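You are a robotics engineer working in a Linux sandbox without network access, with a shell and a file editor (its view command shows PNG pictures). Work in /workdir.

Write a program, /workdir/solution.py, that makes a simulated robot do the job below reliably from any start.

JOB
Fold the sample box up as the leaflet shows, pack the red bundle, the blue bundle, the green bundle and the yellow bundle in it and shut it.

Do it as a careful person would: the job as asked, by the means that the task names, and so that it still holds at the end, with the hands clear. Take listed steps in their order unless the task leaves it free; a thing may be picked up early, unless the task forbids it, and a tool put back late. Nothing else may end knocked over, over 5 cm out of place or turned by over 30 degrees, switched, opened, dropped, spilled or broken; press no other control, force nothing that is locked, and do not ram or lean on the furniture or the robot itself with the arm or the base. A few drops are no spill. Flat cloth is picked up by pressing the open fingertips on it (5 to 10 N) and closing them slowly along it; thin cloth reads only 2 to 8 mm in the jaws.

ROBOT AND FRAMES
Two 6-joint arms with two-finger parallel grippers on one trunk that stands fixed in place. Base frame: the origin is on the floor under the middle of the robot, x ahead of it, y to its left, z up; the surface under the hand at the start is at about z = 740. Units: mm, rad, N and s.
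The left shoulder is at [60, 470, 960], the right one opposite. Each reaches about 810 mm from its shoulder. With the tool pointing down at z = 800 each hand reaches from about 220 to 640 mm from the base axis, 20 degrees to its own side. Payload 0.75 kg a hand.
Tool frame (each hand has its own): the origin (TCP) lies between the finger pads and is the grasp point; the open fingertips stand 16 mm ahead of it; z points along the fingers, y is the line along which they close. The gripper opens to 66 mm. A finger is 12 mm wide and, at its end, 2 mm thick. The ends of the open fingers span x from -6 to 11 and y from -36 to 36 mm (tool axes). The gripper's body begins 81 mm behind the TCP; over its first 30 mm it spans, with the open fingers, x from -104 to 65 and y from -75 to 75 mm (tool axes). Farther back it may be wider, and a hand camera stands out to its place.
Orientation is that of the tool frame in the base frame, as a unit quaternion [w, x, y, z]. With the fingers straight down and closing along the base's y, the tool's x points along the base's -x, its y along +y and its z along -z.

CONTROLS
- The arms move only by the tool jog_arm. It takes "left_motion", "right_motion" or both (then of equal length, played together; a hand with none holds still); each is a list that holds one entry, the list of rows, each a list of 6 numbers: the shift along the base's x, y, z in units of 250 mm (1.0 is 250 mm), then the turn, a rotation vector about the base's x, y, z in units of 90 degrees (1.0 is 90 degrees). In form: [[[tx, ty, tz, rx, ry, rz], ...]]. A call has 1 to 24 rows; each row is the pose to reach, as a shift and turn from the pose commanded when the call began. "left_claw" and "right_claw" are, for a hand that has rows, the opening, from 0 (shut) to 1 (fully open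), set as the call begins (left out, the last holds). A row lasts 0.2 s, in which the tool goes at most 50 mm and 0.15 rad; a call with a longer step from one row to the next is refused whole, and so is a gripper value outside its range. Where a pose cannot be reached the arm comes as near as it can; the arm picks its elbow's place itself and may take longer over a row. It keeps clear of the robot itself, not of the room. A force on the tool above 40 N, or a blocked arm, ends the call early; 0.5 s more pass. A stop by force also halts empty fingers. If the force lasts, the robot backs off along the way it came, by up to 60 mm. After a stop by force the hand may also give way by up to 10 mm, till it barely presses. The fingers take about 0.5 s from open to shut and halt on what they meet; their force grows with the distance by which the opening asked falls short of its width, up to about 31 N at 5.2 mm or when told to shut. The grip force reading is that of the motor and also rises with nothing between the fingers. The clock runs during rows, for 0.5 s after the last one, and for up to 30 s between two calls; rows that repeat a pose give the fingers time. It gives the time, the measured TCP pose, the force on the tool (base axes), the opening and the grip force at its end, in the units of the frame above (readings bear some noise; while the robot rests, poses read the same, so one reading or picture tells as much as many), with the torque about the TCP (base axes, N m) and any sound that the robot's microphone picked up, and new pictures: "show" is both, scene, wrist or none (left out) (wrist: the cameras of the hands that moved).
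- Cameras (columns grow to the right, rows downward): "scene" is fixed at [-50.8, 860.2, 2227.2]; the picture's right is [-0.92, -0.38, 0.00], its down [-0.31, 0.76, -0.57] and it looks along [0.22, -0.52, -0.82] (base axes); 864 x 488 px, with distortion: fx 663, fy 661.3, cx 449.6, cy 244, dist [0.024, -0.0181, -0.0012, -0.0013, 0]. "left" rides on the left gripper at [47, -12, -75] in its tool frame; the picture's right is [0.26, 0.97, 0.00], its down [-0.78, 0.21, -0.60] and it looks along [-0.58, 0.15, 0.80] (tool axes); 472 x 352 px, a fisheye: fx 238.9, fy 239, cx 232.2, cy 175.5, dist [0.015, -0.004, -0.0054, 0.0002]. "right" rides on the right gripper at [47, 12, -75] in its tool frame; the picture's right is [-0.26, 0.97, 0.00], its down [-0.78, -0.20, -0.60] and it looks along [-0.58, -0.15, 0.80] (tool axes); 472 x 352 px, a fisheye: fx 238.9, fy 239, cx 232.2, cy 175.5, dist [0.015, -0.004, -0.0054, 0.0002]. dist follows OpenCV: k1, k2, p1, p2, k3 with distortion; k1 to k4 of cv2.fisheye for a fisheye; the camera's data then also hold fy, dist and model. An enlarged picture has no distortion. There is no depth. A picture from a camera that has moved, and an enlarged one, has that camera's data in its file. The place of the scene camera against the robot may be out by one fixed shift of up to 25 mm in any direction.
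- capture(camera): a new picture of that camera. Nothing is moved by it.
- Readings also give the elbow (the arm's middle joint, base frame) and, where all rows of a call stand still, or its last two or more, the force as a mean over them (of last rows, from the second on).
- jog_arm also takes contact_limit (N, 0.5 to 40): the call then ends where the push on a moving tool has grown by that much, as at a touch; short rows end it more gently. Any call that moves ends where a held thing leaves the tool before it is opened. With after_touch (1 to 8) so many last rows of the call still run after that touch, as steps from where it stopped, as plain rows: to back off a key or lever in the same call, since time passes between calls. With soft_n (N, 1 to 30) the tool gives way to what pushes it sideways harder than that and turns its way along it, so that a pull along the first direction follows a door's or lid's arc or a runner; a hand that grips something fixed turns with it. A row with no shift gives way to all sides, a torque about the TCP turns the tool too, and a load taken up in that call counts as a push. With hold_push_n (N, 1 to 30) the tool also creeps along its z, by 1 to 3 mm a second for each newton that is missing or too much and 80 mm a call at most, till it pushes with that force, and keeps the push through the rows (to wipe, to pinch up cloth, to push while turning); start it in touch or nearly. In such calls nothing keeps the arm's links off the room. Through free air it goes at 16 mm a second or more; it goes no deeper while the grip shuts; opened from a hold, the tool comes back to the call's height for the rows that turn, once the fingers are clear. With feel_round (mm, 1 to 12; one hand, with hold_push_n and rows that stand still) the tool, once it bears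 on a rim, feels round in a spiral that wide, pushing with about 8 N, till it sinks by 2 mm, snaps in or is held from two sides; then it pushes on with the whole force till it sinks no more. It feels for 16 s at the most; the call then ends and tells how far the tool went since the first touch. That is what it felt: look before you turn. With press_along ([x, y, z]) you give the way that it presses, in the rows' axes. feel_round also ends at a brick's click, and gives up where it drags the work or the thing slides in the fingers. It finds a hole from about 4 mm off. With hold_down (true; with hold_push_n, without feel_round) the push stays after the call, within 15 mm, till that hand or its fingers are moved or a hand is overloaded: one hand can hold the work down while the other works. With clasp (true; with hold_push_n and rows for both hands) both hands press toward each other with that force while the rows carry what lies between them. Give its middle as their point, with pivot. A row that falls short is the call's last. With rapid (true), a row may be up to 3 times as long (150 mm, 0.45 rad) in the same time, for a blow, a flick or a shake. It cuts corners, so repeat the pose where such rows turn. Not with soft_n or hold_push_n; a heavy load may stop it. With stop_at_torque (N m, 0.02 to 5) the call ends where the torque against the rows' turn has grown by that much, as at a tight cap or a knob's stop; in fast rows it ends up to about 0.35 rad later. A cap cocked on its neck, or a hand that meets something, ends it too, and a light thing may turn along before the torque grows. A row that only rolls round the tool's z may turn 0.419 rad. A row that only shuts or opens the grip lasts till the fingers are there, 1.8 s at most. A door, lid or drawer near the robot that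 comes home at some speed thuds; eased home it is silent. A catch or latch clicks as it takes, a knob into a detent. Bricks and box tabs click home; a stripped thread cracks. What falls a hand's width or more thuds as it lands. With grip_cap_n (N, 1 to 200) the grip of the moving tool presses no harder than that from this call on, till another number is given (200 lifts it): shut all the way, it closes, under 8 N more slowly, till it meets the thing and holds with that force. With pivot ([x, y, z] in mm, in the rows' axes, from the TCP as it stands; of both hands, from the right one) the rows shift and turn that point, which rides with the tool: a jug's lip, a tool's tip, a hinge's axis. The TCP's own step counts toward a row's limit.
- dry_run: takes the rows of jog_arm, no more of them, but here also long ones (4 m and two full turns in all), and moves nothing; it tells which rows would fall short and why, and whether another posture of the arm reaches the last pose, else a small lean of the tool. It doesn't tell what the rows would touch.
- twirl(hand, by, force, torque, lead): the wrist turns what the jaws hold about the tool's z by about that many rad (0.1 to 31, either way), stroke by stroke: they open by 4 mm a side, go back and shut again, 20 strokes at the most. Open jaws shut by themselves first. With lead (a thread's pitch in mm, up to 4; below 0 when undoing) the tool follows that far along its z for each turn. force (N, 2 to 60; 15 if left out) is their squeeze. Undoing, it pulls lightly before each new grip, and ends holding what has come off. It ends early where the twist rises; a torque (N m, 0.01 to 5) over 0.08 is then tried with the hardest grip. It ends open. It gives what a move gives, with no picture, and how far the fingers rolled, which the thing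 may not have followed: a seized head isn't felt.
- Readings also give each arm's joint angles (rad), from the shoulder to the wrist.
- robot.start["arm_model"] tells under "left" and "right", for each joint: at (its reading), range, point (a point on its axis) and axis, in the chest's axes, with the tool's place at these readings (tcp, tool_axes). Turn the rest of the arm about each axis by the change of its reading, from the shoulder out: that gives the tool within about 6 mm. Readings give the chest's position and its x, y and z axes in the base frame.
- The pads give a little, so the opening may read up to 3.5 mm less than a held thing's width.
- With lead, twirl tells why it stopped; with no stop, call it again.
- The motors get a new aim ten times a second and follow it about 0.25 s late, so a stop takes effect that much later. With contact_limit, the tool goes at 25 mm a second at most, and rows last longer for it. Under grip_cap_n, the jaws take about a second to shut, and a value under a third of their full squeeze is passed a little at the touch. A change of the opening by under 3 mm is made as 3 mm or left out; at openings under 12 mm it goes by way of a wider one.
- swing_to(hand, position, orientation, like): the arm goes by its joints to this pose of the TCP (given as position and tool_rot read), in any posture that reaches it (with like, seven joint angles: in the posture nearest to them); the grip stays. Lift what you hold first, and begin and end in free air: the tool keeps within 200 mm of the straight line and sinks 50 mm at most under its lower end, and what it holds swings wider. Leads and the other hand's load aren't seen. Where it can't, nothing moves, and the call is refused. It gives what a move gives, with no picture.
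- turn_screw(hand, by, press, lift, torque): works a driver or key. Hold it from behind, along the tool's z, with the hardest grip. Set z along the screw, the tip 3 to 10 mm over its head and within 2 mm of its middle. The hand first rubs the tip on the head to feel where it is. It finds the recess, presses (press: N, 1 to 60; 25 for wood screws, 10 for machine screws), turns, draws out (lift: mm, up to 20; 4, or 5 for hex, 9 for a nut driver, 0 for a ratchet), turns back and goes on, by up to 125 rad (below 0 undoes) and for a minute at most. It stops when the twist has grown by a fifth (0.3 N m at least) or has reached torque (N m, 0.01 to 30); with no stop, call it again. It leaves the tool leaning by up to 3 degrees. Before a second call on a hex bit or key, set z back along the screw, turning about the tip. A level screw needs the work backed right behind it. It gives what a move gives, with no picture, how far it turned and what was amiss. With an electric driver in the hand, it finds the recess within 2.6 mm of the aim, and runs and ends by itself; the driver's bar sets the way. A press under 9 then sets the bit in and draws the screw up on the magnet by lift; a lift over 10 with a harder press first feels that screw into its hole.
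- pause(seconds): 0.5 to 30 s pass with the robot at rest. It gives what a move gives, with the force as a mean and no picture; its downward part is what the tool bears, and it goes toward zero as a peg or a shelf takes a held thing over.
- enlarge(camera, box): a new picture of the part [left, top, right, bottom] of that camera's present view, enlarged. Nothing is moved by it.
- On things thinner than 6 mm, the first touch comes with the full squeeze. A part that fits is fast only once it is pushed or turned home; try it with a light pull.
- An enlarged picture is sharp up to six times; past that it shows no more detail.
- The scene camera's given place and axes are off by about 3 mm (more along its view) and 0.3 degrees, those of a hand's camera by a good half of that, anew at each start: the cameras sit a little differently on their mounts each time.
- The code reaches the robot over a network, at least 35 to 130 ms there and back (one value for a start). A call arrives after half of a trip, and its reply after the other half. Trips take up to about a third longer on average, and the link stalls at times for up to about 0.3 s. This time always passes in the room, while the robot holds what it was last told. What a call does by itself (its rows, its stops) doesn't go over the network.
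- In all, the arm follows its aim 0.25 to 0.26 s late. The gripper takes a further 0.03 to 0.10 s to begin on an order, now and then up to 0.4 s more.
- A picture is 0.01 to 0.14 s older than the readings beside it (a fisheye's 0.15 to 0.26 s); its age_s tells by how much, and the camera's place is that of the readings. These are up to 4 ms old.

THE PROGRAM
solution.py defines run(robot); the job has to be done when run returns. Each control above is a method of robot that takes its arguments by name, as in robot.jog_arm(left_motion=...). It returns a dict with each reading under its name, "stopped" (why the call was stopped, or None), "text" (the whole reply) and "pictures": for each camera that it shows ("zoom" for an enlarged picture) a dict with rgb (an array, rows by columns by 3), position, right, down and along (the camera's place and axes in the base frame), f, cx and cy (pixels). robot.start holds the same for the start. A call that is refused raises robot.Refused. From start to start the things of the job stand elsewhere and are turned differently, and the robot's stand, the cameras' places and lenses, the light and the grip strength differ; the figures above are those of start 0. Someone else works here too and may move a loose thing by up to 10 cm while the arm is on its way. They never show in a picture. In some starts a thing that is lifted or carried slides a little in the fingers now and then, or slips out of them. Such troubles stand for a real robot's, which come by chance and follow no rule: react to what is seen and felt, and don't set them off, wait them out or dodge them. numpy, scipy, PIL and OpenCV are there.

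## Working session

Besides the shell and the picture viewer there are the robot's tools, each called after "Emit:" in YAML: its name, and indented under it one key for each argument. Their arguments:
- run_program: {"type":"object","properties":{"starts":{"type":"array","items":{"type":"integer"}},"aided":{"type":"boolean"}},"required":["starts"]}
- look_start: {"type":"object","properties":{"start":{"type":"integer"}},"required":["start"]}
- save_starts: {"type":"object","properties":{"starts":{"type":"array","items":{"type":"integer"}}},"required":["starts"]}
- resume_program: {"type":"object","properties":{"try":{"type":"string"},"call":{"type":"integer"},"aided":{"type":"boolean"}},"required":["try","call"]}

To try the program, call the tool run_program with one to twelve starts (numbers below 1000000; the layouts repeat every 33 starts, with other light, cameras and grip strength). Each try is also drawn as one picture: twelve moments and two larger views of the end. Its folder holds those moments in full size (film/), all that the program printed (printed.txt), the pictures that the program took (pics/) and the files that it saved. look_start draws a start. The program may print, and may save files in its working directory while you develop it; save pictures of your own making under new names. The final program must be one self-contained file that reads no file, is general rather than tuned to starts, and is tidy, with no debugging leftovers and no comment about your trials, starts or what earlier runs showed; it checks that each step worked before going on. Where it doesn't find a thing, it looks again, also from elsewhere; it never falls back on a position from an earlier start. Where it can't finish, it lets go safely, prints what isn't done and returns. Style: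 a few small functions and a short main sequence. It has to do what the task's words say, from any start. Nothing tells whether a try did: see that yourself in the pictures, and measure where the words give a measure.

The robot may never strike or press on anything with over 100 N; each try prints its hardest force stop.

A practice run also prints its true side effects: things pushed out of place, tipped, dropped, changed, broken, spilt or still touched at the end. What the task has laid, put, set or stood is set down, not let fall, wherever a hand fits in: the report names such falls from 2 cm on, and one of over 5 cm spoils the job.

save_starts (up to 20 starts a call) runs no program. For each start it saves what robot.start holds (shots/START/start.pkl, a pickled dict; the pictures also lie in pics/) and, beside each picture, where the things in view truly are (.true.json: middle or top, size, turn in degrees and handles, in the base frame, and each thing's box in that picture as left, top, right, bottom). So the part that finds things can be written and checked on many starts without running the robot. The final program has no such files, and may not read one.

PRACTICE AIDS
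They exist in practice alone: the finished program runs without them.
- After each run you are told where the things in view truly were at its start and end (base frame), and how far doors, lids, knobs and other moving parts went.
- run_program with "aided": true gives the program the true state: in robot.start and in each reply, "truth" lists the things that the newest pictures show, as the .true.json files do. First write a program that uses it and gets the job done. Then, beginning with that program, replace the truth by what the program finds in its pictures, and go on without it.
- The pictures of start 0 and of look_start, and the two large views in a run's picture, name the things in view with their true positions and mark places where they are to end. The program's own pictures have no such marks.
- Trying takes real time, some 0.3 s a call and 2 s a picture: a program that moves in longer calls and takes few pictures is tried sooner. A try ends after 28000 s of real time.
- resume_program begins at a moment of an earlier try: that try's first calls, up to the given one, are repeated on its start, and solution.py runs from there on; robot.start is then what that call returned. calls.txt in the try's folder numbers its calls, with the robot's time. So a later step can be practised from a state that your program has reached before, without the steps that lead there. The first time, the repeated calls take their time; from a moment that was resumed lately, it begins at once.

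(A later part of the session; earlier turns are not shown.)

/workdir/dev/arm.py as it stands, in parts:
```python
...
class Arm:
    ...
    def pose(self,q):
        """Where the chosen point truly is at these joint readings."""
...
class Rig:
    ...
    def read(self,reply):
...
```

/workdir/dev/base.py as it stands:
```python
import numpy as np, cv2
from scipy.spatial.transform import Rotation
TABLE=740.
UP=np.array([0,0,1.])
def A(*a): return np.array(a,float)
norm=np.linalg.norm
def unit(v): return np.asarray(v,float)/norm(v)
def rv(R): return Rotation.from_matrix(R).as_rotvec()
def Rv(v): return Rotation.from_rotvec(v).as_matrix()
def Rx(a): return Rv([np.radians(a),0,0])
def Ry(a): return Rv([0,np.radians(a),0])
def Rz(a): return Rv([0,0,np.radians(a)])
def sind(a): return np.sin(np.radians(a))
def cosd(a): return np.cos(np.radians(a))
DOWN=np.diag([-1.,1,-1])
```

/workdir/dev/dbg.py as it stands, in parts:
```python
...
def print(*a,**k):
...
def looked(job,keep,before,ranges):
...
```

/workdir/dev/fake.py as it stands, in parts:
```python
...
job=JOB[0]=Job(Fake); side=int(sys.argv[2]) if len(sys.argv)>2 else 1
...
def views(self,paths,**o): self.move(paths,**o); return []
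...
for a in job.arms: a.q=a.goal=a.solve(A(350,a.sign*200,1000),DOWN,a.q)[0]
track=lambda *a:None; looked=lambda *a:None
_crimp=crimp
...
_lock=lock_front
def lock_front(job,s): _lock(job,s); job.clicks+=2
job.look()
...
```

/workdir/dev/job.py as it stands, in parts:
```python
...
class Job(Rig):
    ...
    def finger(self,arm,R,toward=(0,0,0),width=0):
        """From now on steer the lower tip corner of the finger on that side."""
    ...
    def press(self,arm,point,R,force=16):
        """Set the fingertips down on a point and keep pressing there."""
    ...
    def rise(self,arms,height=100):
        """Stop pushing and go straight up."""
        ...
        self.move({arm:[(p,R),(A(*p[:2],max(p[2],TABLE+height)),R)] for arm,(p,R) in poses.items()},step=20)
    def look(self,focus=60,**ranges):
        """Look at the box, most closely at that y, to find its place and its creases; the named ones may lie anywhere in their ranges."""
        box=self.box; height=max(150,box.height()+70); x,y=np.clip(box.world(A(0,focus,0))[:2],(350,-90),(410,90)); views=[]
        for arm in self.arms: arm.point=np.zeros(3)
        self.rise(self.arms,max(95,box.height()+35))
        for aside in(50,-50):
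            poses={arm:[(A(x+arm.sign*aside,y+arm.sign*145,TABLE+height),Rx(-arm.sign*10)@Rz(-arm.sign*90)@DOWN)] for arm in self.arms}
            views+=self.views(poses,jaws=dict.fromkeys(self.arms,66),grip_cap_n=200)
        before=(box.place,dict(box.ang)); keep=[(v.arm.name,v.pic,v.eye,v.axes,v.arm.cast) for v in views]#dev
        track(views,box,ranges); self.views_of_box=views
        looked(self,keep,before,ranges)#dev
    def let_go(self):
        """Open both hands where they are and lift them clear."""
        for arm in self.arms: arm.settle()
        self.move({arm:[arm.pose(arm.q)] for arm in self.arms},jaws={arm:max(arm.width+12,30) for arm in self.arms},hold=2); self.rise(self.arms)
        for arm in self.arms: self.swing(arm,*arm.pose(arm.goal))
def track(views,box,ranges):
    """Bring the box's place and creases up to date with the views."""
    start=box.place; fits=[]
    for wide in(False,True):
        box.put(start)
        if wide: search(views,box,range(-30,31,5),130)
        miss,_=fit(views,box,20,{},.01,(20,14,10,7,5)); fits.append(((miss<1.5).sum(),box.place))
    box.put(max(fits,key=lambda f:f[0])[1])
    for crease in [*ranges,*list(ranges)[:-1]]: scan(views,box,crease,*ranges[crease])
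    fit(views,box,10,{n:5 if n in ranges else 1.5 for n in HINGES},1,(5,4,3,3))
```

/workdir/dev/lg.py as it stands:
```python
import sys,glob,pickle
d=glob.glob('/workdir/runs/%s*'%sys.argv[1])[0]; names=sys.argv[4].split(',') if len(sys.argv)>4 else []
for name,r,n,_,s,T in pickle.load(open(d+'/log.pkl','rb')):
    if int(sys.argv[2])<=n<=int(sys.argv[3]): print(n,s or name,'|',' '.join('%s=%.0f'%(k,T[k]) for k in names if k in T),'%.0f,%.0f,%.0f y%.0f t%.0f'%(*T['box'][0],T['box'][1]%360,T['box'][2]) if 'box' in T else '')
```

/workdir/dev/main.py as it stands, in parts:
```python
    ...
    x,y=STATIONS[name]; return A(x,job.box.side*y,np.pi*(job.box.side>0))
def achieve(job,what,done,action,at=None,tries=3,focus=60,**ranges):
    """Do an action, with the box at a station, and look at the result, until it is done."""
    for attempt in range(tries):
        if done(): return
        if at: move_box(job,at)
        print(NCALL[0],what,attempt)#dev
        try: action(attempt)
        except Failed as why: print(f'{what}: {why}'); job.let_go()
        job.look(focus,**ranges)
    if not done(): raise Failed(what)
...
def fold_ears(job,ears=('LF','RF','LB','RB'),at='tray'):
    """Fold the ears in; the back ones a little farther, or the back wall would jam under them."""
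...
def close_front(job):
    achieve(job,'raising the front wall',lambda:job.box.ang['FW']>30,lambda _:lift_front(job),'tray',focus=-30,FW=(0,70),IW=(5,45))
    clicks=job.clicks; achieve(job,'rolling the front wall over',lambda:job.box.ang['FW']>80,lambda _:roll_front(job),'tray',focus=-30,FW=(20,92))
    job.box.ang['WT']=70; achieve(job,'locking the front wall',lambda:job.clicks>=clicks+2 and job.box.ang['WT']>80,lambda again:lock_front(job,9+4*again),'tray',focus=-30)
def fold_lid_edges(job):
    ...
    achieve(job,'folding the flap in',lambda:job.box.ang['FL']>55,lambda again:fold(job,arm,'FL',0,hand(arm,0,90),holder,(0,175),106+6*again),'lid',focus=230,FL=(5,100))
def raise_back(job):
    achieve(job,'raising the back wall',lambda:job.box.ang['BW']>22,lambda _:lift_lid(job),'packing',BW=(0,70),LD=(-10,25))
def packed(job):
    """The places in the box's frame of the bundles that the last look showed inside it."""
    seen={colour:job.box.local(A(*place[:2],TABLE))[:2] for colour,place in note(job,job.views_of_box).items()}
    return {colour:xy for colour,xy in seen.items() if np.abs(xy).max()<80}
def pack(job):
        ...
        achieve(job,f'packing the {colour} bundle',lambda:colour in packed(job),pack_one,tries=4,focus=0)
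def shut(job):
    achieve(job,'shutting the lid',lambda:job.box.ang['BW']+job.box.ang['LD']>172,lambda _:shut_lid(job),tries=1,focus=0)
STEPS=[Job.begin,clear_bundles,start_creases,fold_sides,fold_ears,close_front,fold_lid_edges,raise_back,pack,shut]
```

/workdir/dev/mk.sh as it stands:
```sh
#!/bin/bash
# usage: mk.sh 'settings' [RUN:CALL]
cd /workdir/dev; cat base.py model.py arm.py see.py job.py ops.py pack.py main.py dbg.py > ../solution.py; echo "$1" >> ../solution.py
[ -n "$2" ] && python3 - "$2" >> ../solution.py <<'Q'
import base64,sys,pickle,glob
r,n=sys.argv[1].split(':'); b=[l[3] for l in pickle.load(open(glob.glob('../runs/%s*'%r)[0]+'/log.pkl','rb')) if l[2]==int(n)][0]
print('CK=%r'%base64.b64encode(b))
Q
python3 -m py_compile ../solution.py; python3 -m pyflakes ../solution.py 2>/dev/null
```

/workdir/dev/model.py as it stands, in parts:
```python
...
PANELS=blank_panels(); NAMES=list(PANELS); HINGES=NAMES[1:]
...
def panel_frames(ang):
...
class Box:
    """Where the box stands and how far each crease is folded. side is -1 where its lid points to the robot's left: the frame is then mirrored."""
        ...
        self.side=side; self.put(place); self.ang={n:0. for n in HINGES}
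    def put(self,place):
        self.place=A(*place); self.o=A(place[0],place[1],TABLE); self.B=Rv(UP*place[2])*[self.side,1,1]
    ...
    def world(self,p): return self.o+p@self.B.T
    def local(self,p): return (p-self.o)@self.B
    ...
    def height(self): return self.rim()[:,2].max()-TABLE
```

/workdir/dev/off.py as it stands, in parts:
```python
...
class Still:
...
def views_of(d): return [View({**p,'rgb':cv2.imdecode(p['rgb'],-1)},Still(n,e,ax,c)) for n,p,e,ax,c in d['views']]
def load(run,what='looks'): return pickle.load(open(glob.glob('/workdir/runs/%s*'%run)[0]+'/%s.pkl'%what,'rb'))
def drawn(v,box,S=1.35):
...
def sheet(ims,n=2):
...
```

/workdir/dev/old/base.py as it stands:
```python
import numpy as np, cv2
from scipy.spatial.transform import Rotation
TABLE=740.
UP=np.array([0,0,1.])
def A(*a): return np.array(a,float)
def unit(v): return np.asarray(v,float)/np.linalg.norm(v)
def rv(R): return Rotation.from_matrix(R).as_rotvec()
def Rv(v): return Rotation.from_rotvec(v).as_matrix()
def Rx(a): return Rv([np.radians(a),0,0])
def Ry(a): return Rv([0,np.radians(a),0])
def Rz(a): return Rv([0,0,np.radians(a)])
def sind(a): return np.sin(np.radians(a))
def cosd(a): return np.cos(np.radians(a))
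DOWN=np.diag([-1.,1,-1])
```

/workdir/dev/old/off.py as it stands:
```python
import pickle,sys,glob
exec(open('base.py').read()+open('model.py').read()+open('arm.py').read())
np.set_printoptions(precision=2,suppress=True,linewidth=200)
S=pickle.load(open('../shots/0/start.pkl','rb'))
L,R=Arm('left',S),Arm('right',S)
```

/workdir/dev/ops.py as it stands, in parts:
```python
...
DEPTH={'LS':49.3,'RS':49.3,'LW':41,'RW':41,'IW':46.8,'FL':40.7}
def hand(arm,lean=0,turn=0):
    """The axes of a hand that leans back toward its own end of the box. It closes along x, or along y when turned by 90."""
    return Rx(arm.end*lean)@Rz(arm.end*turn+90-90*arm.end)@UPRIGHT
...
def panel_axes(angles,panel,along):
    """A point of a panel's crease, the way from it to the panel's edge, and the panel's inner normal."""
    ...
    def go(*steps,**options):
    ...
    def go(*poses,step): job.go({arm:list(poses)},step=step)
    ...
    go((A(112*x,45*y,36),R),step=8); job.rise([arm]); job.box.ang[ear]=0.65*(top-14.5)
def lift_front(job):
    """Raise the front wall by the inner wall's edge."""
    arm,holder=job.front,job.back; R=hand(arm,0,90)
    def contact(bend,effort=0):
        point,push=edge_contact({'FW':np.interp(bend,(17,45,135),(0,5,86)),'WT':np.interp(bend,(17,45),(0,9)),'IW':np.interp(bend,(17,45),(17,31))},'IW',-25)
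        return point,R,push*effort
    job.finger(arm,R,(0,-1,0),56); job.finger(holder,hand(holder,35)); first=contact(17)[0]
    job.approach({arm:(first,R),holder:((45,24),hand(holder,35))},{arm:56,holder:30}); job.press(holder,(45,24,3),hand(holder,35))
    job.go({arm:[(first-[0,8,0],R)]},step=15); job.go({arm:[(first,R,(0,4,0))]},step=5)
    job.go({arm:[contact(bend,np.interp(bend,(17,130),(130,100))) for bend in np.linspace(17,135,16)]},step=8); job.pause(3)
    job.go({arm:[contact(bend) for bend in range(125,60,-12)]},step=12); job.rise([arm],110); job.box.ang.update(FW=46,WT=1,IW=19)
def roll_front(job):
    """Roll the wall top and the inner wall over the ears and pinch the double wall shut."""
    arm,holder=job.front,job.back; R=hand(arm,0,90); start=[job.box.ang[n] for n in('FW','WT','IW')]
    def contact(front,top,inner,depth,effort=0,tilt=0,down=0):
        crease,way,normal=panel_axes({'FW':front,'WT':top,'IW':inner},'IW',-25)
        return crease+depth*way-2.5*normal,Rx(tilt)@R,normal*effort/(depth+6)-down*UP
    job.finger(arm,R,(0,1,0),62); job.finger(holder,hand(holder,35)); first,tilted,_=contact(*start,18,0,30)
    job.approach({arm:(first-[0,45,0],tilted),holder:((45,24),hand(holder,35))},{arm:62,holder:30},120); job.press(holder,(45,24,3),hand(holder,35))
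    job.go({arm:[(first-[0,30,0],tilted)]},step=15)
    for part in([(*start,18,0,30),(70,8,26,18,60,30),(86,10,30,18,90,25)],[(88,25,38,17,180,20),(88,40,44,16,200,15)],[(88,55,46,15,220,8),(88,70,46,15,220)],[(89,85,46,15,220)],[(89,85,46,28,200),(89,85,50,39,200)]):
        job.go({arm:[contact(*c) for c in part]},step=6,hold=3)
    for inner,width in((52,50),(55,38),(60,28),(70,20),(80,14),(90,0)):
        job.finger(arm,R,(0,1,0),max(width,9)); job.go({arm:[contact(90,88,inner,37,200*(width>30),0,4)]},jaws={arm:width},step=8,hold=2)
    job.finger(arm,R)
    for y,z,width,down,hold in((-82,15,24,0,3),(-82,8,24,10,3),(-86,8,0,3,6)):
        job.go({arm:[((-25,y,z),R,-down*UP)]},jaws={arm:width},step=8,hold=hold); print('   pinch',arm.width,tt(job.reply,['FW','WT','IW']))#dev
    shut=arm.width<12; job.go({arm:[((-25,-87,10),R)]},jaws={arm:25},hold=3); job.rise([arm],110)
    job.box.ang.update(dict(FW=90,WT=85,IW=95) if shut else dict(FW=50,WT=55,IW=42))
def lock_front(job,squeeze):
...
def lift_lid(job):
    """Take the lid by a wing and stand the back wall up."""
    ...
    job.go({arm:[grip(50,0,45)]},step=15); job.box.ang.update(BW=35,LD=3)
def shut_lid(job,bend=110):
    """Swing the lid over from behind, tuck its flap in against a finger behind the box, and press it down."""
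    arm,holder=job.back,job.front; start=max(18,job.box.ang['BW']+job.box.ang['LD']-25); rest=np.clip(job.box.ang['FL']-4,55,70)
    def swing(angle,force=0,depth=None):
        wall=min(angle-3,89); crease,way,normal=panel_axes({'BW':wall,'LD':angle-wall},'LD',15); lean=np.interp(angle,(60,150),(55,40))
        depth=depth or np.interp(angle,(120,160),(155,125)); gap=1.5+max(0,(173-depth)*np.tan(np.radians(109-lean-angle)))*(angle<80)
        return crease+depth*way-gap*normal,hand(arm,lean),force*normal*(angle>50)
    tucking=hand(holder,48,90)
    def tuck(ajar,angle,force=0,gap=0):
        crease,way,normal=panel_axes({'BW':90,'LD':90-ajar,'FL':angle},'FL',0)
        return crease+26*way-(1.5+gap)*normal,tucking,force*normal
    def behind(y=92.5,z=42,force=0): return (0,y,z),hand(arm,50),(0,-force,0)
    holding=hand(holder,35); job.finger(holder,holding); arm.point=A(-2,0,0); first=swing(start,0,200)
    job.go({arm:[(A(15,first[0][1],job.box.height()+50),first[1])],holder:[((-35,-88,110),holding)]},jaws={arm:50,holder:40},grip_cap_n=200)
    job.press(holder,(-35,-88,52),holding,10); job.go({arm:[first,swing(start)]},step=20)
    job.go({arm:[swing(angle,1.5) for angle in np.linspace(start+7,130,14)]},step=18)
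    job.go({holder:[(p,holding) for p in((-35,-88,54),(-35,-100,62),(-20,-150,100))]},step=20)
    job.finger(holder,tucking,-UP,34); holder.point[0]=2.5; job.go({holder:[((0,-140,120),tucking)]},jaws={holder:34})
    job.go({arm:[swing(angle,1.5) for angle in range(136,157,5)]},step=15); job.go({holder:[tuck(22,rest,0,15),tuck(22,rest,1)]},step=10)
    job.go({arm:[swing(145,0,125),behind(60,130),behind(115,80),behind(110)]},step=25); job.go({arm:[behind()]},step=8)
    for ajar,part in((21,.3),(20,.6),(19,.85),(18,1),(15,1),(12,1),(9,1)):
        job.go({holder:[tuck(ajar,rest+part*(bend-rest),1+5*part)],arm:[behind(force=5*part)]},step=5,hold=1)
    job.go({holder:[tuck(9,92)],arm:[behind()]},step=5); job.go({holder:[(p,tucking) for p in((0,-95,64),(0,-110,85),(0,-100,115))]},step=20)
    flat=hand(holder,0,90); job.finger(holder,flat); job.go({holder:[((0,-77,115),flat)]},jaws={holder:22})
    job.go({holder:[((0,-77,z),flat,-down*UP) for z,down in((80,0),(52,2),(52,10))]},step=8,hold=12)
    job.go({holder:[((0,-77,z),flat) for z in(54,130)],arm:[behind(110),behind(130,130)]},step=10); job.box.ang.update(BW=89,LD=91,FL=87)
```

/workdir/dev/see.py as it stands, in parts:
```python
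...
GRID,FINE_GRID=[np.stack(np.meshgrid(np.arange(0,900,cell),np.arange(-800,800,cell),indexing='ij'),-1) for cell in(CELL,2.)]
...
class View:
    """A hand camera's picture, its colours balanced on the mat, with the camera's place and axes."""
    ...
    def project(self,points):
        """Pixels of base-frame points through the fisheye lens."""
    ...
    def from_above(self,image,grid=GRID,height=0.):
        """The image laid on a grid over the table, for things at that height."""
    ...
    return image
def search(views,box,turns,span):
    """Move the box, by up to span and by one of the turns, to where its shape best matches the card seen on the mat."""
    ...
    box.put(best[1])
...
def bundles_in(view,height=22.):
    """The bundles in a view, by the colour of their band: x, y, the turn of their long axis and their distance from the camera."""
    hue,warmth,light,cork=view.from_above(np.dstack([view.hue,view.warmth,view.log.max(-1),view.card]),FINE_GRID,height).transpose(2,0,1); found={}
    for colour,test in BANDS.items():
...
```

```bash
cd /workdir/dev && python3 - <<'E'
def sub(f,a,b,n=1):
    s=open(f).read(); assert s.count(a)>=1,(f,a); open(f,'w').write(s.replace(a,b) if n==0 else s.replace(a,b,n))
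s=open('ops.py').read(); i=s.index('def shut_lid')
s=s[:i]+'''def swing_lid(job):
    """Push the lid over from behind until it is just ajar, while the other hand holds the front wall and then waits before it."""
    arm,holder=job.back,job.front; start=max(18,job.box.ang['BW']+job.box.ang['LD']-25)
    def swing(angle,force=0,depth=None):
        wall=min(angle-3,89); crease,way,normal=panel_axes({'BW':wall,'LD':angle-wall},'LD',15); lean=np.interp(angle,(60,150),(55,40))
        depth=depth or np.interp(angle,(120,160),(155,125)); gap=1.5+max(0,(173-depth)*np.tan(np.radians(109-lean-angle)))*(angle<80)
        return crease+depth*way-gap*normal,hand(arm,lean),force*normal*(angle>50)
    holding=hand(holder,35); job.finger(holder,holding); arm.point=A(-2,0,0); first=swing(start,0,200)
    job.go({arm:[(A(15,first[0][1],job.box.height()+50),first[1])],holder:[((-35,-88,110),holding)]},jaws={arm:50,holder:40},grip_cap_n=200)
    job.press(holder,(-35,-88,52),holding,10); job.go({arm:[first,swing(start)]},step=20)
    job.go({arm:[swing(angle,1.5) for angle in np.linspace(start+7,130,14)]},step=18)
    job.go({holder:[(p,holding) for p in((-35,-88,54),(-35,-100,62),(-20,-150,100))]+[((0,-140,130),hand(holder,48,90))]},step=20)
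    job.go({arm:[swing(angle,1.5) for angle in range(136,157,5)]},step=15)
def tuck_flap(job,bend=109):
    """Take the lid's front edge between open fingers, bend the flap in against a finger behind the box, and roll the hand to press the lid home."""
    arm,backer=job.front,job.back; rest=np.clip(job.box.ang['FL']-4,55,70); more=0
    def tuck(ajar,angle,force=0,gap=0):
        crease,way,normal=panel_axes({'BW':90,'LD':90-ajar,'FL':angle},'FL',0)
        return crease+26*way-(1.5+gap)*normal,hand(arm,48,90),force*normal
    def behind(y=93,z=42,force=0): return (0,y,z),hand(backer,50),(0,-force,0)
    def measured(which): return job.box.local(which.pose(which.q)[0])[1]
    job.finger(arm,hand(arm,48,90),-UP,30); arm.point[0]=2.5; job.go({arm:[tuck(22,rest,0,22)]},jaws={arm:30}); job.go({arm:[tuck(22,rest,1)]},step=8)
    job.go({backer:[behind(-10,135),behind(60,130),behind(115,80),behind(110)]},step=25); job.go({backer:[behind(force=0.7)]},step=8)
    for ajar,part in((21,.3),(20,.6),(19,.8),(18,.95),(17,1),(16,1),(14,1),(12,1),(10.5,1)):
        force=np.clip(1+part+more,0,6); pose=tuck(ajar,rest+part*(bend-rest),force); job.go({arm:[pose],backer:[behind(force=force)]},step=5,hold=1)
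        more+=0.12*(pose[0][1]-measured(arm)+measured(backer)-93)
    shift=measured(backer)-93; rolling=((-82,57,38,0),(-85,56,25,0),(-88,55,10,1),(-88,52,0,2),(-88,52,0,9))
    job.go({arm:[((0,y+shift,z),hand(arm,lean,90),-down*UP) for y,z,lean,down in rolling],backer:[behind(force=1)]},step=6,hold=12)
    job.go({arm:[((0,shift-88,z),hand(arm,0,90)) for z in(54,130)],backer:[behind(110),behind(130,130)]},step=10); job.box.ang.update(BW=89,LD=91,FL=87)
'''
open('ops.py','w').write(s)
s=open('main.py').read(); i=s.index('def shut('); j=s.index('STEPS=')
s=s[:i]+'''def shut(job):
    def close_lid(_): swing_lid(job); tuck_flap(job)
    achieve(job,'shutting the lid',lambda:job.box.ang['BW']+job.box.ang['LD']>174,close_lid,tries=4,focus=0,otherwise=dict(BW=51,LD=48,FL=64),BW=(25,91),LD=(0,100))
'''+s[j:]
open('main.py','w').write(s)
sub('main.py',"tries=3,focus=60,**ranges):","tries=3,**looking):")
sub('main.py',"job.look(focus,**ranges)","job.look(**looking)")
sub('main.py',"lambda _:roll_front(job),'tray',focus=-30,FW=(20,92))","lambda _:roll_front(job),'tray',focus=-30,otherwise=dict(FW=50,WT=55,IW=42),FW=(20,92))")
sub('ops.py',"""    shut=arm.width<12; job.go(""","""    job.go(""")
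sub('ops.py',"dict(FW=90,WT=85,IW=95) if shut else dict(FW=50,WT=55,IW=42)","FW=90,WT=72,IW=107")
sub('main.py',"job.box.ang['WT']=70; ","")
s=open('job.py').read(); i=s.index('    def look('); j=s.index('    def let_go')
s=s[:i]+'''    def look(self,focus=60,otherwise=None,**ranges):
        """Look at the box, most closely at that y, to find its place and creases. The named creases may lie anywhere in their ranges; otherwise is a second guess at them."""
        guesses=[self.box.copy()]+([self.box.copy(**otherwise)] if otherwise else []); top=max(guess.height() for guess in guesses)
        x,y=np.clip(self.box.world(A(0,focus,0))[:2],(350,-90),(410,90)); views=[]
        for arm in self.arms: arm.point=np.zeros(3)
        self.rise(self.arms,max(95,top+35))
        for aside in(50,-50):
            poses={arm:[(A(x+arm.sign*aside,y+arm.sign*145,TABLE+max(150,top+70)),Rx(-arm.sign*10)@Rz(-arm.sign*90)@DOWN)] for arm in self.arms}
            views+=self.views(poses,jaws=dict.fromkeys(self.arms,66),grip_cap_n=200)
        before=(self.box.place,dict(self.box.ang)); keep=[(v.arm.name,v.pic,v.eye,v.axes,v.arm.cast) for v in views]#dev
        self.box,self.views_of_box=max((track(views,guess,ranges) for guess in guesses),key=lambda found:likeness(*found))
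        looked(self,keep,before,ranges)#dev
'''+s[j:]
open('job.py','w').write(s)
sub('job.py','''    """Bring the box's place and creases up to date with the views."""
    start=box.place; fits=[]''','''    """Bring a guess at the box up to date with the views. Gives it, and the views as they fit it."""
    start=box.place; views=[copy.copy(view) for view in views]; fits=[]''')
sub('job.py',"1,(5,4,3,3))\n","1,(5,4,3,3))\n    return box,views\n")
sub('base.py','import numpy as np, cv2','import copy\nimport numpy as np, cv2')
sub('model.py',"    def put(self,place):",'''    def copy(self,**angles):
        twin=Box(self.place,self.side); twin.ang={**self.ang,**angles}; return twin
    def put(self,place):''')
sub('see.py',"def search(",'''def likeness(box,views):
    """How much more card than mat the pictures show where the box would be."""
    total=0
    for view in views:
        covered=np.zeros(view.card.shape,np.uint8)
        for name,(R,t) in panel_frames(box.ang).items():
            corners=A(*PANELS[name][3])@R[:,:2].T+t; rim=np.hstack(np.linspace(corners,np.roll(corners,-1,0),8)).reshape(-1,3)
            cv2.fillPoly(covered,[(view.project(box.world(rim))*8).astype(np.int32)],1,shift=3)
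        total+=((view.card-view.mat)*covered).sum()
    return total
def search(''')
E
grep -n "box=job.box\|box=self.box" *.py | cut -c1-120; sed -i 's/^track=lambda \*a:None/likeness=lambda *a:0; track=lambda v,g,r:(g,v)/' fake.py; ./mk.sh ''; python3 fake.py 22 1 2>&1 | uniq -c | tail; ./mk.sh 'FIRST[0]=9' 062_start23:433
```

```text
dbg.py:65:    box=job.box; T={**LOG[-2][5],**truth(job.reply)}; s='   look %d %.0f,%.0f,%.1f'%(NCALL[0],*box.place[:2],n
```

```bash
grep -v "^[0-9]* \(folding\|moving\|starting\)\|fold \|pinch" /tmp/out.txt | uniq -c | cut -c1-150 | head -30
```

```text
      1 start_creases ok
      1 fold_sides ok
      1 fold_ears ok
      1 164 raising the front wall 0
      1 CLOSE 4 lift_front 782
      1 175 rolling the front wall over 0
      1 198 locking the front wall 0
      1 close_front ok
      1 fold_lid_edges ok
      1 283 raising the back wall 0
      1 raise_back ok
      1 412 shutting the lid 0
      1 0 unreachable
```

Emit:
resume_program:
  try: "062_start23"
  call: 433
  aided: true

```text
start 23: the program ran to its end; ended at 1022 s after 33 calls; force stops 0; side effects: none; picture: runs/064_start23/film.png
truly, at the start (base frame, mm): sample box middle [402.0, 55.0, 741.0], turned 159.0 degrees; bundle middle [690.0, 148.0, 752.0], turned 115.0 degrees; sample box inside top [401.0, 53.0, 743.0], turned 159.0 degrees; bundle middle [560.0, 290.0, 752.0], turned 94.0 degrees; bundle middle [342.0, -419.0, 752.0], turned 167.0 degrees; bundle middle [472.0, -479.0, 752.0], turned 178.0 degrees; sample box left lid wing middle [421.0, -201.0, 741.0], turned to 0.0 degrees (shut 90.0, open 0.0); sample box lid middle [319.0, -157.0, 741.0], turned to 0.0 degrees (shut 90.0, open 0.0); sample box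 lid flap middle [280.0, -256.0, 741.0], turned to 0.0 degrees (shut 90.0, open 0.0); sample box left back ear middle [472.0, -97.0, 741.0], turned to 0.0 degrees (shut 90.0, open 0.0); sample box back wall middle [359.0, -53.0, 741.0], turned to -0.0 degrees (shut 90.0, open 0.0); sample box right lid wing middle [214.0, -119.0, 741.0], turned to 0.0 degrees (shut 90.0, open 0.0); sample box right side middle [289.0, 99.0, 741.0], turned to 0.0 degrees (shut 90.0, open 0.0); sample box right front ear middle [332.0, 208.0, 741.0], turned to -0.0 degrees (shut 90.0, open 0.0); sample box front wall middle [445.0, 163.0, 741.0], turned to -0.0 degrees (shut 90.0, open 0.0); sample box right back ear middle [247.0, -9.0, 741.0], turned to 0.0 degrees (shut 90.0, open 0.0)
truly, at the end (base frame, mm): sample box wall top middle [386.0, 117.0, 791.0], turned to 82.4 degrees (shut 90.0, open 0.0); sample box lid flap middle [386.0, 109.0, 783.0], turned to 91.0 degrees (shut 90.0, open 0.0); sample box front wall middle [386.0, 120.0, 766.0], turned to 89.5 degrees (shut 90.0, open 0.0); sample box back wall middle [392.0, -64.0, 766.0], turned to 88.0 degrees (shut 90.0, open 0.0); sample box lid middle [389.0, 21.0, 797.0], turned to 87.6 degrees (shut 90.0, open 0.0); sample box right lid wing middle [297.0, 23.0, 778.0], turned to 89.6 degrees (shut 90.0, open 0.0); sample box right side middle [292.0, 25.0, 766.0], turned to 88.8 degrees (shut 90.0, open 0.0); sample box left side middle [485.0, 32.0, 766.0], turned to 90.0 degrees (shut 90.0, open 0.0); leaflet middle [710.0, -139.0, 873.0], turned -89.0 degrees
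truly, parts that move: sample box left lid wing turns from 90 (shut) to 0 (open) degrees: 0 at the start, 0 to 96.7 on the way, 96.7 at the end; sample box lid turns from 90 (shut) to 0 (open) degrees: 0 at the start, 0 to 87.6 on the way, 87.6 at the end; sample box lid flap turns from 90 (shut) to 0 (open) degrees: 0 at the start, 0 to 113.8 on the way, 91 at the end; sample box left back ear turns from 90 (shut) to 0 (open) degrees: 0 at the start, 0 to 90 on the way, 89.5 at the end; sample box back wall turns from 90 (shut) to 0 (open) degrees: -0 at the start, -0 to 90.5 on the way, 88 at the end; sample box right lid wing turns from 90 (shut) to 0 (open) degrees: 0 at the start, 0 to 89.6 on the way, 89.6 at the end; sample box right side turns from 90 (shut) to 0 (open) degrees: 0 at the start, 0 to 88.8 on the way, 88.8 at the end; sample box right front ear turns from 90 (shut) to 0 (open) degrees: -0 at the start, -0 to -0 on the way, -0 at the end
```

```bash
cd /workdir/dev && cat ../runs/064_start23/out.txt | cut -c1-200; python3 lg.py 064_start23 446 464 BW,LD,FL | cut -c1-170
```

```text
   look 436 393,23,181.2 d(4.0,1.0,-0.8) WT=90/82 IW=90/97 FL=64/54
== 9 shut call 436 t 966
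436 shutting the lid 0
shutting the lid: stopped in row 7 (left hand): the held thing left the tool; the commanded pose is now the measured one
   look 466 394,29,181.5 d(5.4,1.4,-0.5) WT=90/82 IW=90/97 BW=86/88 LD=89/88 FL=64/91
DONE FW=90 WT=82 IW=97 BW=88 LD=88 FL=91 RB=89 RW=90 LB=90 LW=97 389,28,741 y182 t0
wall 65 calls 466 t 1022
446 l 2.1,-104.3,116.3 e 2.1,-0.5,-1.6 F 7,-5,1 w30   | BW=90 LD=68 FL=54 390,24,741 y182 t0
447 l 1.1,-91.1,98.3 e 1.1,-0.8,-2.3 F 8,-6,3 w30   | BW=90 LD=68 FL=60 390,24,741 y182 t0
448 r 0.2,110.7,40.8 e 0.2,0.7,-1.2 F 6,5,4 w50   | BW=90 LD=68 FL=61 390,23,741 y182 t0
449 r -0.8,94.0,40.3 e -0.8,1.0,-1.7 F 9,7,5 w50   | BW=90 LD=68 FL=64 390,25,741 y182 t0
450 l -0.1,-87.4,90.9 e -0.1,-0.9,-1.5 F 8,-8,4 w30  r -1.5,93.4,40.3 e -1.5,0.4,-1.7 F 4,5,5 w50   | BW=90 LD=69 FL=77 390,25,741 y181 t0
451 l -0.6,-83.0,85.0 e -0.6,-1.5,-0.8 F 7,-9,4 w30  r -1.7,93.3,40.4 e -1.7,0.3,-1.6 F 4,8,4 w50   | BW=90 LD=70 FL=90 390,25,741 y181 t0
452 l -1.3,-79.3,81.5 e -1.3,-1.5,0.0 F 7,-10,5 w30  r -1.4,92.7,40.4 e -1.4,-0.3,-1.6 F 2,6,4 w50   | BW=90 LD=70 FL=100 390,25,741 y181 t0
453 l -1.7,-76.2,78.3 e -1.8,-1.1,0.3 F 8,-8,5 w31  r -1.4,92.7,40.4 e -1.4,-0.3,-1.6 F 1,4,3 w50   | BW=90 LD=71 FL=107 390,25,741 y181 t0
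454 l -1.2,-75.6,75.5 e -1.2,-1.1,0.4 F 6,-9,4 w30  r -1.5,92.6,40.5 e -1.5,-0.4,-1.5 F 2,7,5 w50   | BW=90 LD=72 FL=110 390,25,741 y181 t0
455 l -0.8,-74.4,73.1 e -0.8,0.5,1.0 F 2,-6,5 w30  r -1.5,92.6,40.5 e -1.5,-0.4,-1.5 F 1,7,3 w50   | BW=90 LD=72 FL=113 390,25,741 y181 t0
456 l -0.5,-74.2,68.4 e -0.5,1.3,2.1 F -3,-1,6 w31  r -1.4,92.7,39.6 e -1.4,-0.3,-2.4 F 1,6,4 w50   | BW=90 LD=75 FL=114 389,26,741 y181 t0
457 l 0.1,-75.2,61.2 e 0.1,0.8,0.7 F -2,-2,6 w31  r -2.0,92.3,40.2 e -2.0,-0.7,-1.8 F 2,6,2 w50   | BW=90 LD=78 FL=113 389,26,741 y182 t0
458 l -0.5,-76.1,56.6 e -0.5,0.1,0.5 F -2,-2,5 w31  r -2.0,92.3,40.2 e -2.0,-0.7,-1.8 F 1,5,3 w50   | BW=90 LD=79 FL=112 389,26,741 y182 t0
459 l 0.8,-86.0,54.9 e 0.8,2.8,2.9 F -6,6,0 w30  r 1.8,91.3,39.7 e 1.8,-1.7,-2.3 F 5,3,2 w50   | BW=88 LD=87 FL=92 389,28,741 y182 t0
460 l 0.4,-85.8,54.9 e -0.4,0.2,0.0 F -3,3,-0 w42  r 1.4,91.5,39.5 e -0.3,0.2,-0.2 F 1,1,0 w62   | BW=88 LD=88 FL=91 389,28,741 y182 t0
461 l 1.9,-86.7,99.0 e 1.1,-0.8,-1.0 F 1,-0,-7 w42  r 1.5,92.2,96.3 e -0.3,0.8,-3.7 F -3,-3,-7 w62   | BW=88 LD=88 FL=91 389,28,741 y182 t0
462 swing_to | BW=88 LD=88 FL=91 389,28,741 y182 t0
463 swing_to | BW=88 LD=88 FL=91 389,28,741 y182 t0
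464 l -2.0,-73.0,254.9 e -0.3,-1.4,-2.4 F -0,-0,-6 w42  r 1.1,92.2,255.5 e -0.7,-0.4,-1.9 F -0,1,-6 w62   | BW=88 LD=88 FL=91 389,28,741 y182 t0
```

```bash
cd /workdir/dev && python3 - <<'E'
def sub(f,a,b,n=1):
    s=open(f).read(); assert s.count(a)>=1,(f,a); open(f,'w').write(s.replace(a,b) if n==0 else s.replace(a,b,n))
sub('ops.py',"backer:[behind(force=1)]},step=6,hold=12)","backer:[behind(force=1)]},jaws={arm:34},step=6,hold=8)")
sub('ops.py',"(45,24),","HOLD_BEHIND[:2],",0); sub('ops.py',"(45,24,3)","HOLD_BEHIND",0)
sub('ops.py',"def hand(","HOLD_BEHIND=(0,50,3)\ndef hand(")
sub('fake.py',"if c<8:","if c<20:")
E
for h in 0,50,3 0,40,3 45,35,3; do ./mk.sh "HOLD_BEHIND=($h)"; python3 fake.py 22 1; echo $h $(grep CLOSE /tmp/out.txt | uniq); done
```

```text
0,50,3 CLOSE 20 fold 783 CLOSE 16 fold 783 CLOSE 19 fold 783 CLOSE 20 fold 783 CLOSE 16 fold 783 CLOSE 19 fold 783 CLOSE 0 lift_front 783 CLOSE 18 fold 783 CLOSE 12 lift_lid 783
0,40,3 CLOSE 20 fold 783 CLOSE 16 fold 783 CLOSE 19 fold 783 CLOSE 20 fold 783 CLOSE 16 fold 783 CLOSE 19 fold 783 CLOSE 0 lift_front 783 CLOSE 18 fold 783 CLOSE 12 lift_lid 783
45,35,3 CLOSE 20 fold 783 CLOSE 16 fold 783 CLOSE 19 fold 783 CLOSE 20 fold 783 CLOSE 16 fold 783 CLOSE 19 fold 783 CLOSE 13 lift_front 783 CLOSE 18 fold 783 CLOSE 12 lift_lid 783
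```

```bash
cd /workdir/dev && python3 - <<'E'
s=open('ops.py').read(); i=s.index('def lift_front'); j=s.index('def lock_front')
s=s[:i]+s[i:j].replace('hand(holder,35)','hand(holder,LEAN)')+s[j:]; open('ops.py','w').write(s)
E
for h in "45,35,3);LEAN=(28" "55,40,3);LEAN=(25" "58,27,3);LEAN=(33" "58,35,3);LEAN=(28" "58,20,3);LEAN=(38"; do ./mk.sh "HOLD_BEHIND=($h)"; python3 fake.py 22 1; echo $h $(grep "CLOSE.*front" /tmp/out.txt | uniq); done
```

```text
45,35,3);LEAN=(28 CLOSE 0 lift_front 783
55,40,3);LEAN=(25 CLOSE 0 lift_front 783
58,27,3);LEAN=(33 CLOSE 3 lift_front 783
58,35,3);LEAN=(28 CLOSE 3 lift_front 783
58,20,3);LEAN=(38 CLOSE 7 lift_front 783
```

```bash
cd /workdir/dev && python3 - <<'E'
def sub(f,a,b,n=1):
    s=open(f).read(); assert s.count(a)>=1,(f,a); open(f,'w').write(s.replace(a,b) if n==0 else s.replace(a,b,n))
sub('ops.py','hand(holder,LEAN)','hand(holder,35)',0); sub('ops.py','HOLD_BEHIND=(0,50,3)','HOLD_BEHIND=(45,22,3)')
sub('ops.py',"        return point,R,push*effort\n","        return point,hand(arm,np.interp(bend,(100,135),(0,10)),90),push*effort\n")
s=open('main.py').read(); i=s.index('def raise_back'); j=s.index('def packed')
s=s[:i]+'''def raise_back(job):
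    """Stand the back wall up, once the back ears are seen to be out of its way."""
    def lift(_):
        job.look(0,LB=(50,110),RB=(50,110)); fold_ears(job,('LB','RB'),'packing'); lift_lid(job)
    achieve(job,'raising the back wall',lambda:job.box.ang['BW']>22,lift,'packing',BW=(0,70),LD=(-10,50))
'''+s[j:]
open('main.py','w').write(s)
sub('fake.py',"if c<20:","if c<12:")
E
./mk.sh ''; python3 fake.py 22 1; echo $(grep "CLOSE\|reach" /tmp/out.txt | uniq)
cat > v9.py <<'E'
exec(open('off.py').read())
DEBUG=1; ims=[]
for d in load(sys.argv[1],'views'):
    if d['n'] in map(int,sys.argv[2:]):
        for v in views_of(d)[:1]:
            print(d['n'],v.arm.name,v.eye,bundles_in(v)); ims.append(drawn(v,None,0.9))
sheet(ims,3)
E
python3 -c "
exec(open('off.py').read())
print([d['n'] for d in load('062_start23','views')])"
```

```text
0 unreachable
[11, 12, 13, 373, 378, 382, 389, 390, 391, 392, 393, 394, 395, 396, 397, 402, 410, 414, 422, 427]
```

```bash
cd /workdir/dev && python3 v9.py 062_start23 373 378 389 393 397 410 | cut -c1-220; python3 lg.py 062_start23 389 398 | cut -c1-150
```

```text
red [695.5 148.8] [24.  73.4] 0.39
373 left [556.9 202.1 909. ] {'red': array([695.5, 148.8, 117.3, 209. ])}
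red [517.4 181.4] [24.7 68.9] 0.97
blue [568. 283.] [70. 24.] 0.96
378 left [488.  219.7 929.8] {'red': array([517.4, 181.4, 104. , 174.6]), 'blue': array([568. , 283. ,  90. , 196.4])}
blue [567.  289.8] [24.4 69.2] 0.21
389 left [555.9 331.6 931.7] {}
blue [568. 290.] [68. 24.] 0.06
393 left [552.5 331.4 931.6] {}
blue [567.  289.9] [24.4 69.3] 0.31
397 left [553.8 332.1 931. ] {'blue': array([567. , 289.9,  94.4, 174.7])}
green [ 338.3 -420.8] [24.7 70.8] 0.97
yellow [ 457.2 -481.6] [26.7 72.6] 0.91
410 right [ 293.8 -399.1  937.5] {'green': array([ 338.3, -420.8,  166. ,  182.3]), 'yellow': array([ 457.2, -481.6,  175.6,  253.6])}
389 l -181.2,-262.6,99.8 e 0.3,-2.4,-0.2 F 16,-6,0 w66  r 99.0,421.2,200.9 e 0.4,1.3,0.9 F -2,-1,0 w66   |  389,20,741 y182 t0
390 l 96.3,-320.9,230.0 e 0.8,-0.8,0.0 F -9,3,2 w66  r 107.8,361.0,229.1 e 0.2,1.2,-0.9 F 6,4,-3 w66   |  389,20,741 y182 t0
391 l -93.0,-276.7,199.2 e 0.8,0.0,-0.8 F 12,-3,-2 w66  r -83.0,324.5,204.2 e 0.1,1.3,-1.0 F 12,4,-3 w66   |  389,20,741 y182 t0
392 l 85.0,-470.0,200.6 e 2.1,-0.1,0.6 F -6,-0,1 w66  r 101.4,509.8,200.4 e 1.3,-0.2,0.4 F -9,0,0 w66   |  389,20,741 y182 t0
393 l -180.2,-262.4,99.6 e 0.5,0.9,-0.4 F 16,-6,1 w66  r 99.4,420.3,198.6 e 0.8,0.3,-1.4 F 6,3,-3 w66   |  389,20,741 y182 t0
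394 l 97.8,-320.6,231.1 e 2.3,-0.6,1.1 F -7,3,1 w66  r 107.2,359.9,229.6 e -0.4,0.1,-0.4 F 6,5,-4 w66   |  389,20,741 y182 t0
395 l -92.0,-275.6,197.7 e 1.8,1.1,-2.3 F 11,-4,-1 w66  r -82.7,324.7,205.2 e 0.4,1.5,0.1 F 12,4,-3 w66   |  389,20,741 y182 t0
396 l 83.4,-470.0,202.0 e 0.5,-0.1,2.0 F -8,-1,1 w66  r 101.9,510.2,200.7 e 1.7,0.2,0.7 F -8,0,0 w66   |  389,20,741 y182 t0
397 l -181.2,-263.0,98.9 e -0.5,0.3,-1.1 F 16,-6,-1 w66  r 97.9,421.6,198.7 e -0.6,1.6,-1.3 F 7,3,-2 w66   |  389,20,741 y182 t0
398 l -181.4,-266.8,7.2 e -0.8,-1.7,1.2 F 1,-0,2 w66   |  389,20,741 y182 t0
```

View /tmp/a.png

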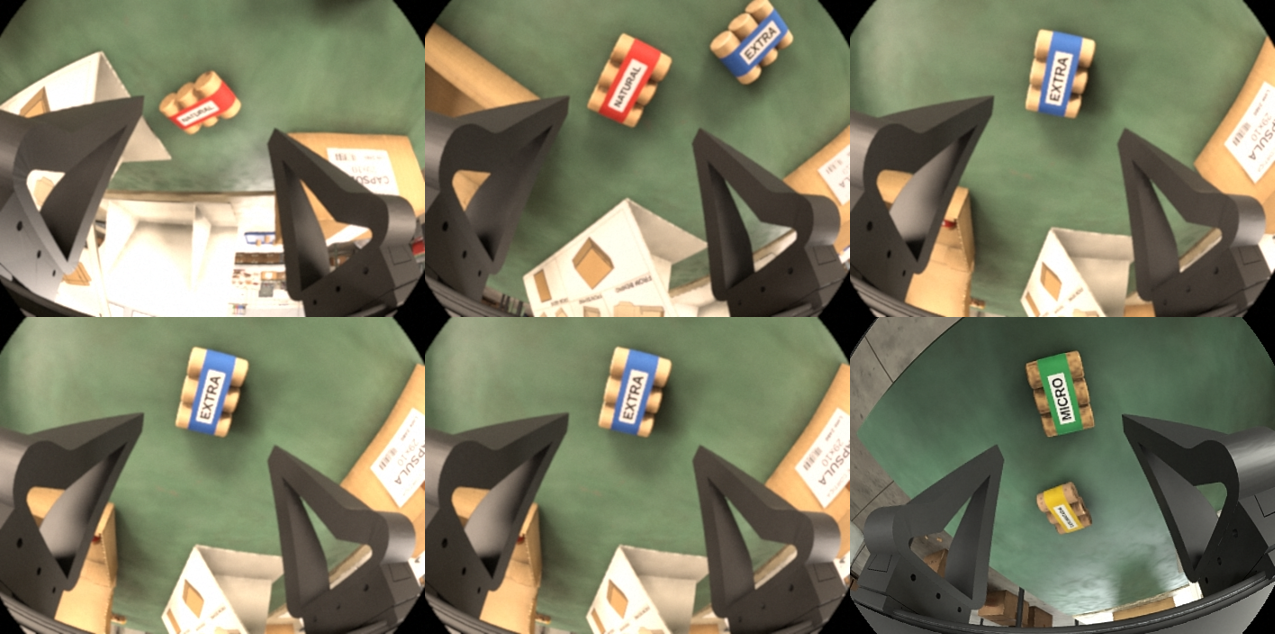

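```bash
cd /workdir/dev && cat > e1.py <<'E'
exec(open('off.py').read())
rows=[]
for f in glob.glob('../shots/*/start.pkl'):
    S=pickle.load(open(f,'rb'))
    for n in('left','right'):
        p=S['pictures'][n]; st=Still(n,A(*p['position']),np.column_stack([p['right'],p['down'],p['along']]),(0,0)); v=View(p,st)
        g=lambda im:v.from_above(im)[45:110,120:200]
        c=g(v.card)>.9; m=g(v.mat)>.9; rgb=g(p['rgb'])
        rows.append((np.median(rgb[c],0)[0],f.split('/')[2],n,np.median(rgb[c],0),np.median(rgb[m],0),np.round(np.median(g(v.hue)[c]),2),np.round(np.median(g(v.warmth)[c]),2),np.round(st.cast,2).tolist()))
rows.sort(key=lambda r:r[0]); print(len(rows))
for r in rows[:4]+rows[len(rows)//2:][:1]+rows[-7:]: print(*r[1:])
E
python3 e1.py
```

```text
66
29 left [144. 135.  98.] [41. 56. 45.] 0.16 0.35 [-0.10000000149011612, -0.05000000074505806]
22 left [163. 143. 100.] [57. 72. 56.] 0.16 0.34 [-0.029999999329447746, -0.009999999776482582]
27 right [165. 145. 100.] [102. 132. 100.] 0.18 0.34 [-0.05000000074505806, 0.009999999776482582]
19 left [165. 137.  89.] [59.  69.5 50. ] 0.15 0.35 [0.029999999329447746, 0.05000000074505806]
7 left [185. 169. 127.] [ 92. 129. 106.] 0.17 0.34 [-0.09000000357627869, -0.07000000029802322]
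5 right [203. 174. 125.] [82. 99. 79.] 0.16 0.34 [-0.009999999776482582, -0.029999999329447746]
14 left [210. 174. 124.] [103. 128.  99.] 0.17 0.34 [0.009999999776482582, -0.009999999776482582]
23 left [213. 164. 110.] [109. 122.  88.] 0.17 0.33 [0.07999999821186066, 0.03999999910593033]
9 right [216. 178. 123.] [120. 138. 102.] 0.17 0.34 [0.009999999776482582, 0.009999999776482582]
25 right [218. 185. 131.] [78. 94. 74.] 0.16 0.34 [-0.0, -0.009999999776482582]
3 right [228. 196. 139.] [ 82. 100.  77.] 0.16 0.32 [-0.009999999776482582, 0.0]
20 right [229. 196. 136.] [79. 93. 70.] 0.14 0.32 [0.009999999776482582, 0.029999999329447746]
numpy/_core/fromnumeric.py:3860: RuntimeWarning: Mean of empty slice.
  return _methods._mean(a, axis=axis, dtype=dtype,
numpy/_core/_methods.py:136: RuntimeWarning: invalid value encountered in divide
  ret = um.true_divide(
```

```bash
cd /workdir/dev && python3 - <<'E'
def sub(f,a,b,n=1):
    s=open(f).read(); assert s.count(a)>=1,(f,a); open(f,'w').write(s.replace(a,b) if n==0 else s.replace(a,b,n))
sub('see.py',"hue,warmth,light,cork=view.from_above(np.dstack([view.hue,view.warmth,view.log.max(-1),view.card]),FINE_GRID,height).transpose(2,0,1); found={}","hue,warmth,light=view.from_above(np.dstack([view.hue,view.warmth,view.log.max(-1)]),FINE_GRID,height).transpose(2,0,1)\n    cork=((hue>-0.04)&(warmth>0.05)&(light>3.7)).astype(np.float32); found={}")
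E
python3 v9.py 062_start23 373 378 389 393 397 410 | grep -v "{" ; ./mk.sh ''
```

```text
red [695.5 148.8] [24.  73.4] 0.96
red [517.4 181.4] [24.7 68.9] 0.98
blue [568. 283.] [70. 24.] 0.98
blue [567.  289.8] [24.4 69.2] 0.98
blue [568. 290.] [68. 24.] 0.62
blue [567.  289.9] [24.4 69.3] 0.98
green [ 338.3 -420.8] [24.7 70.8] 0.97
yellow [ 457.2 -481.6] [26.7 72.6] 0.92
```

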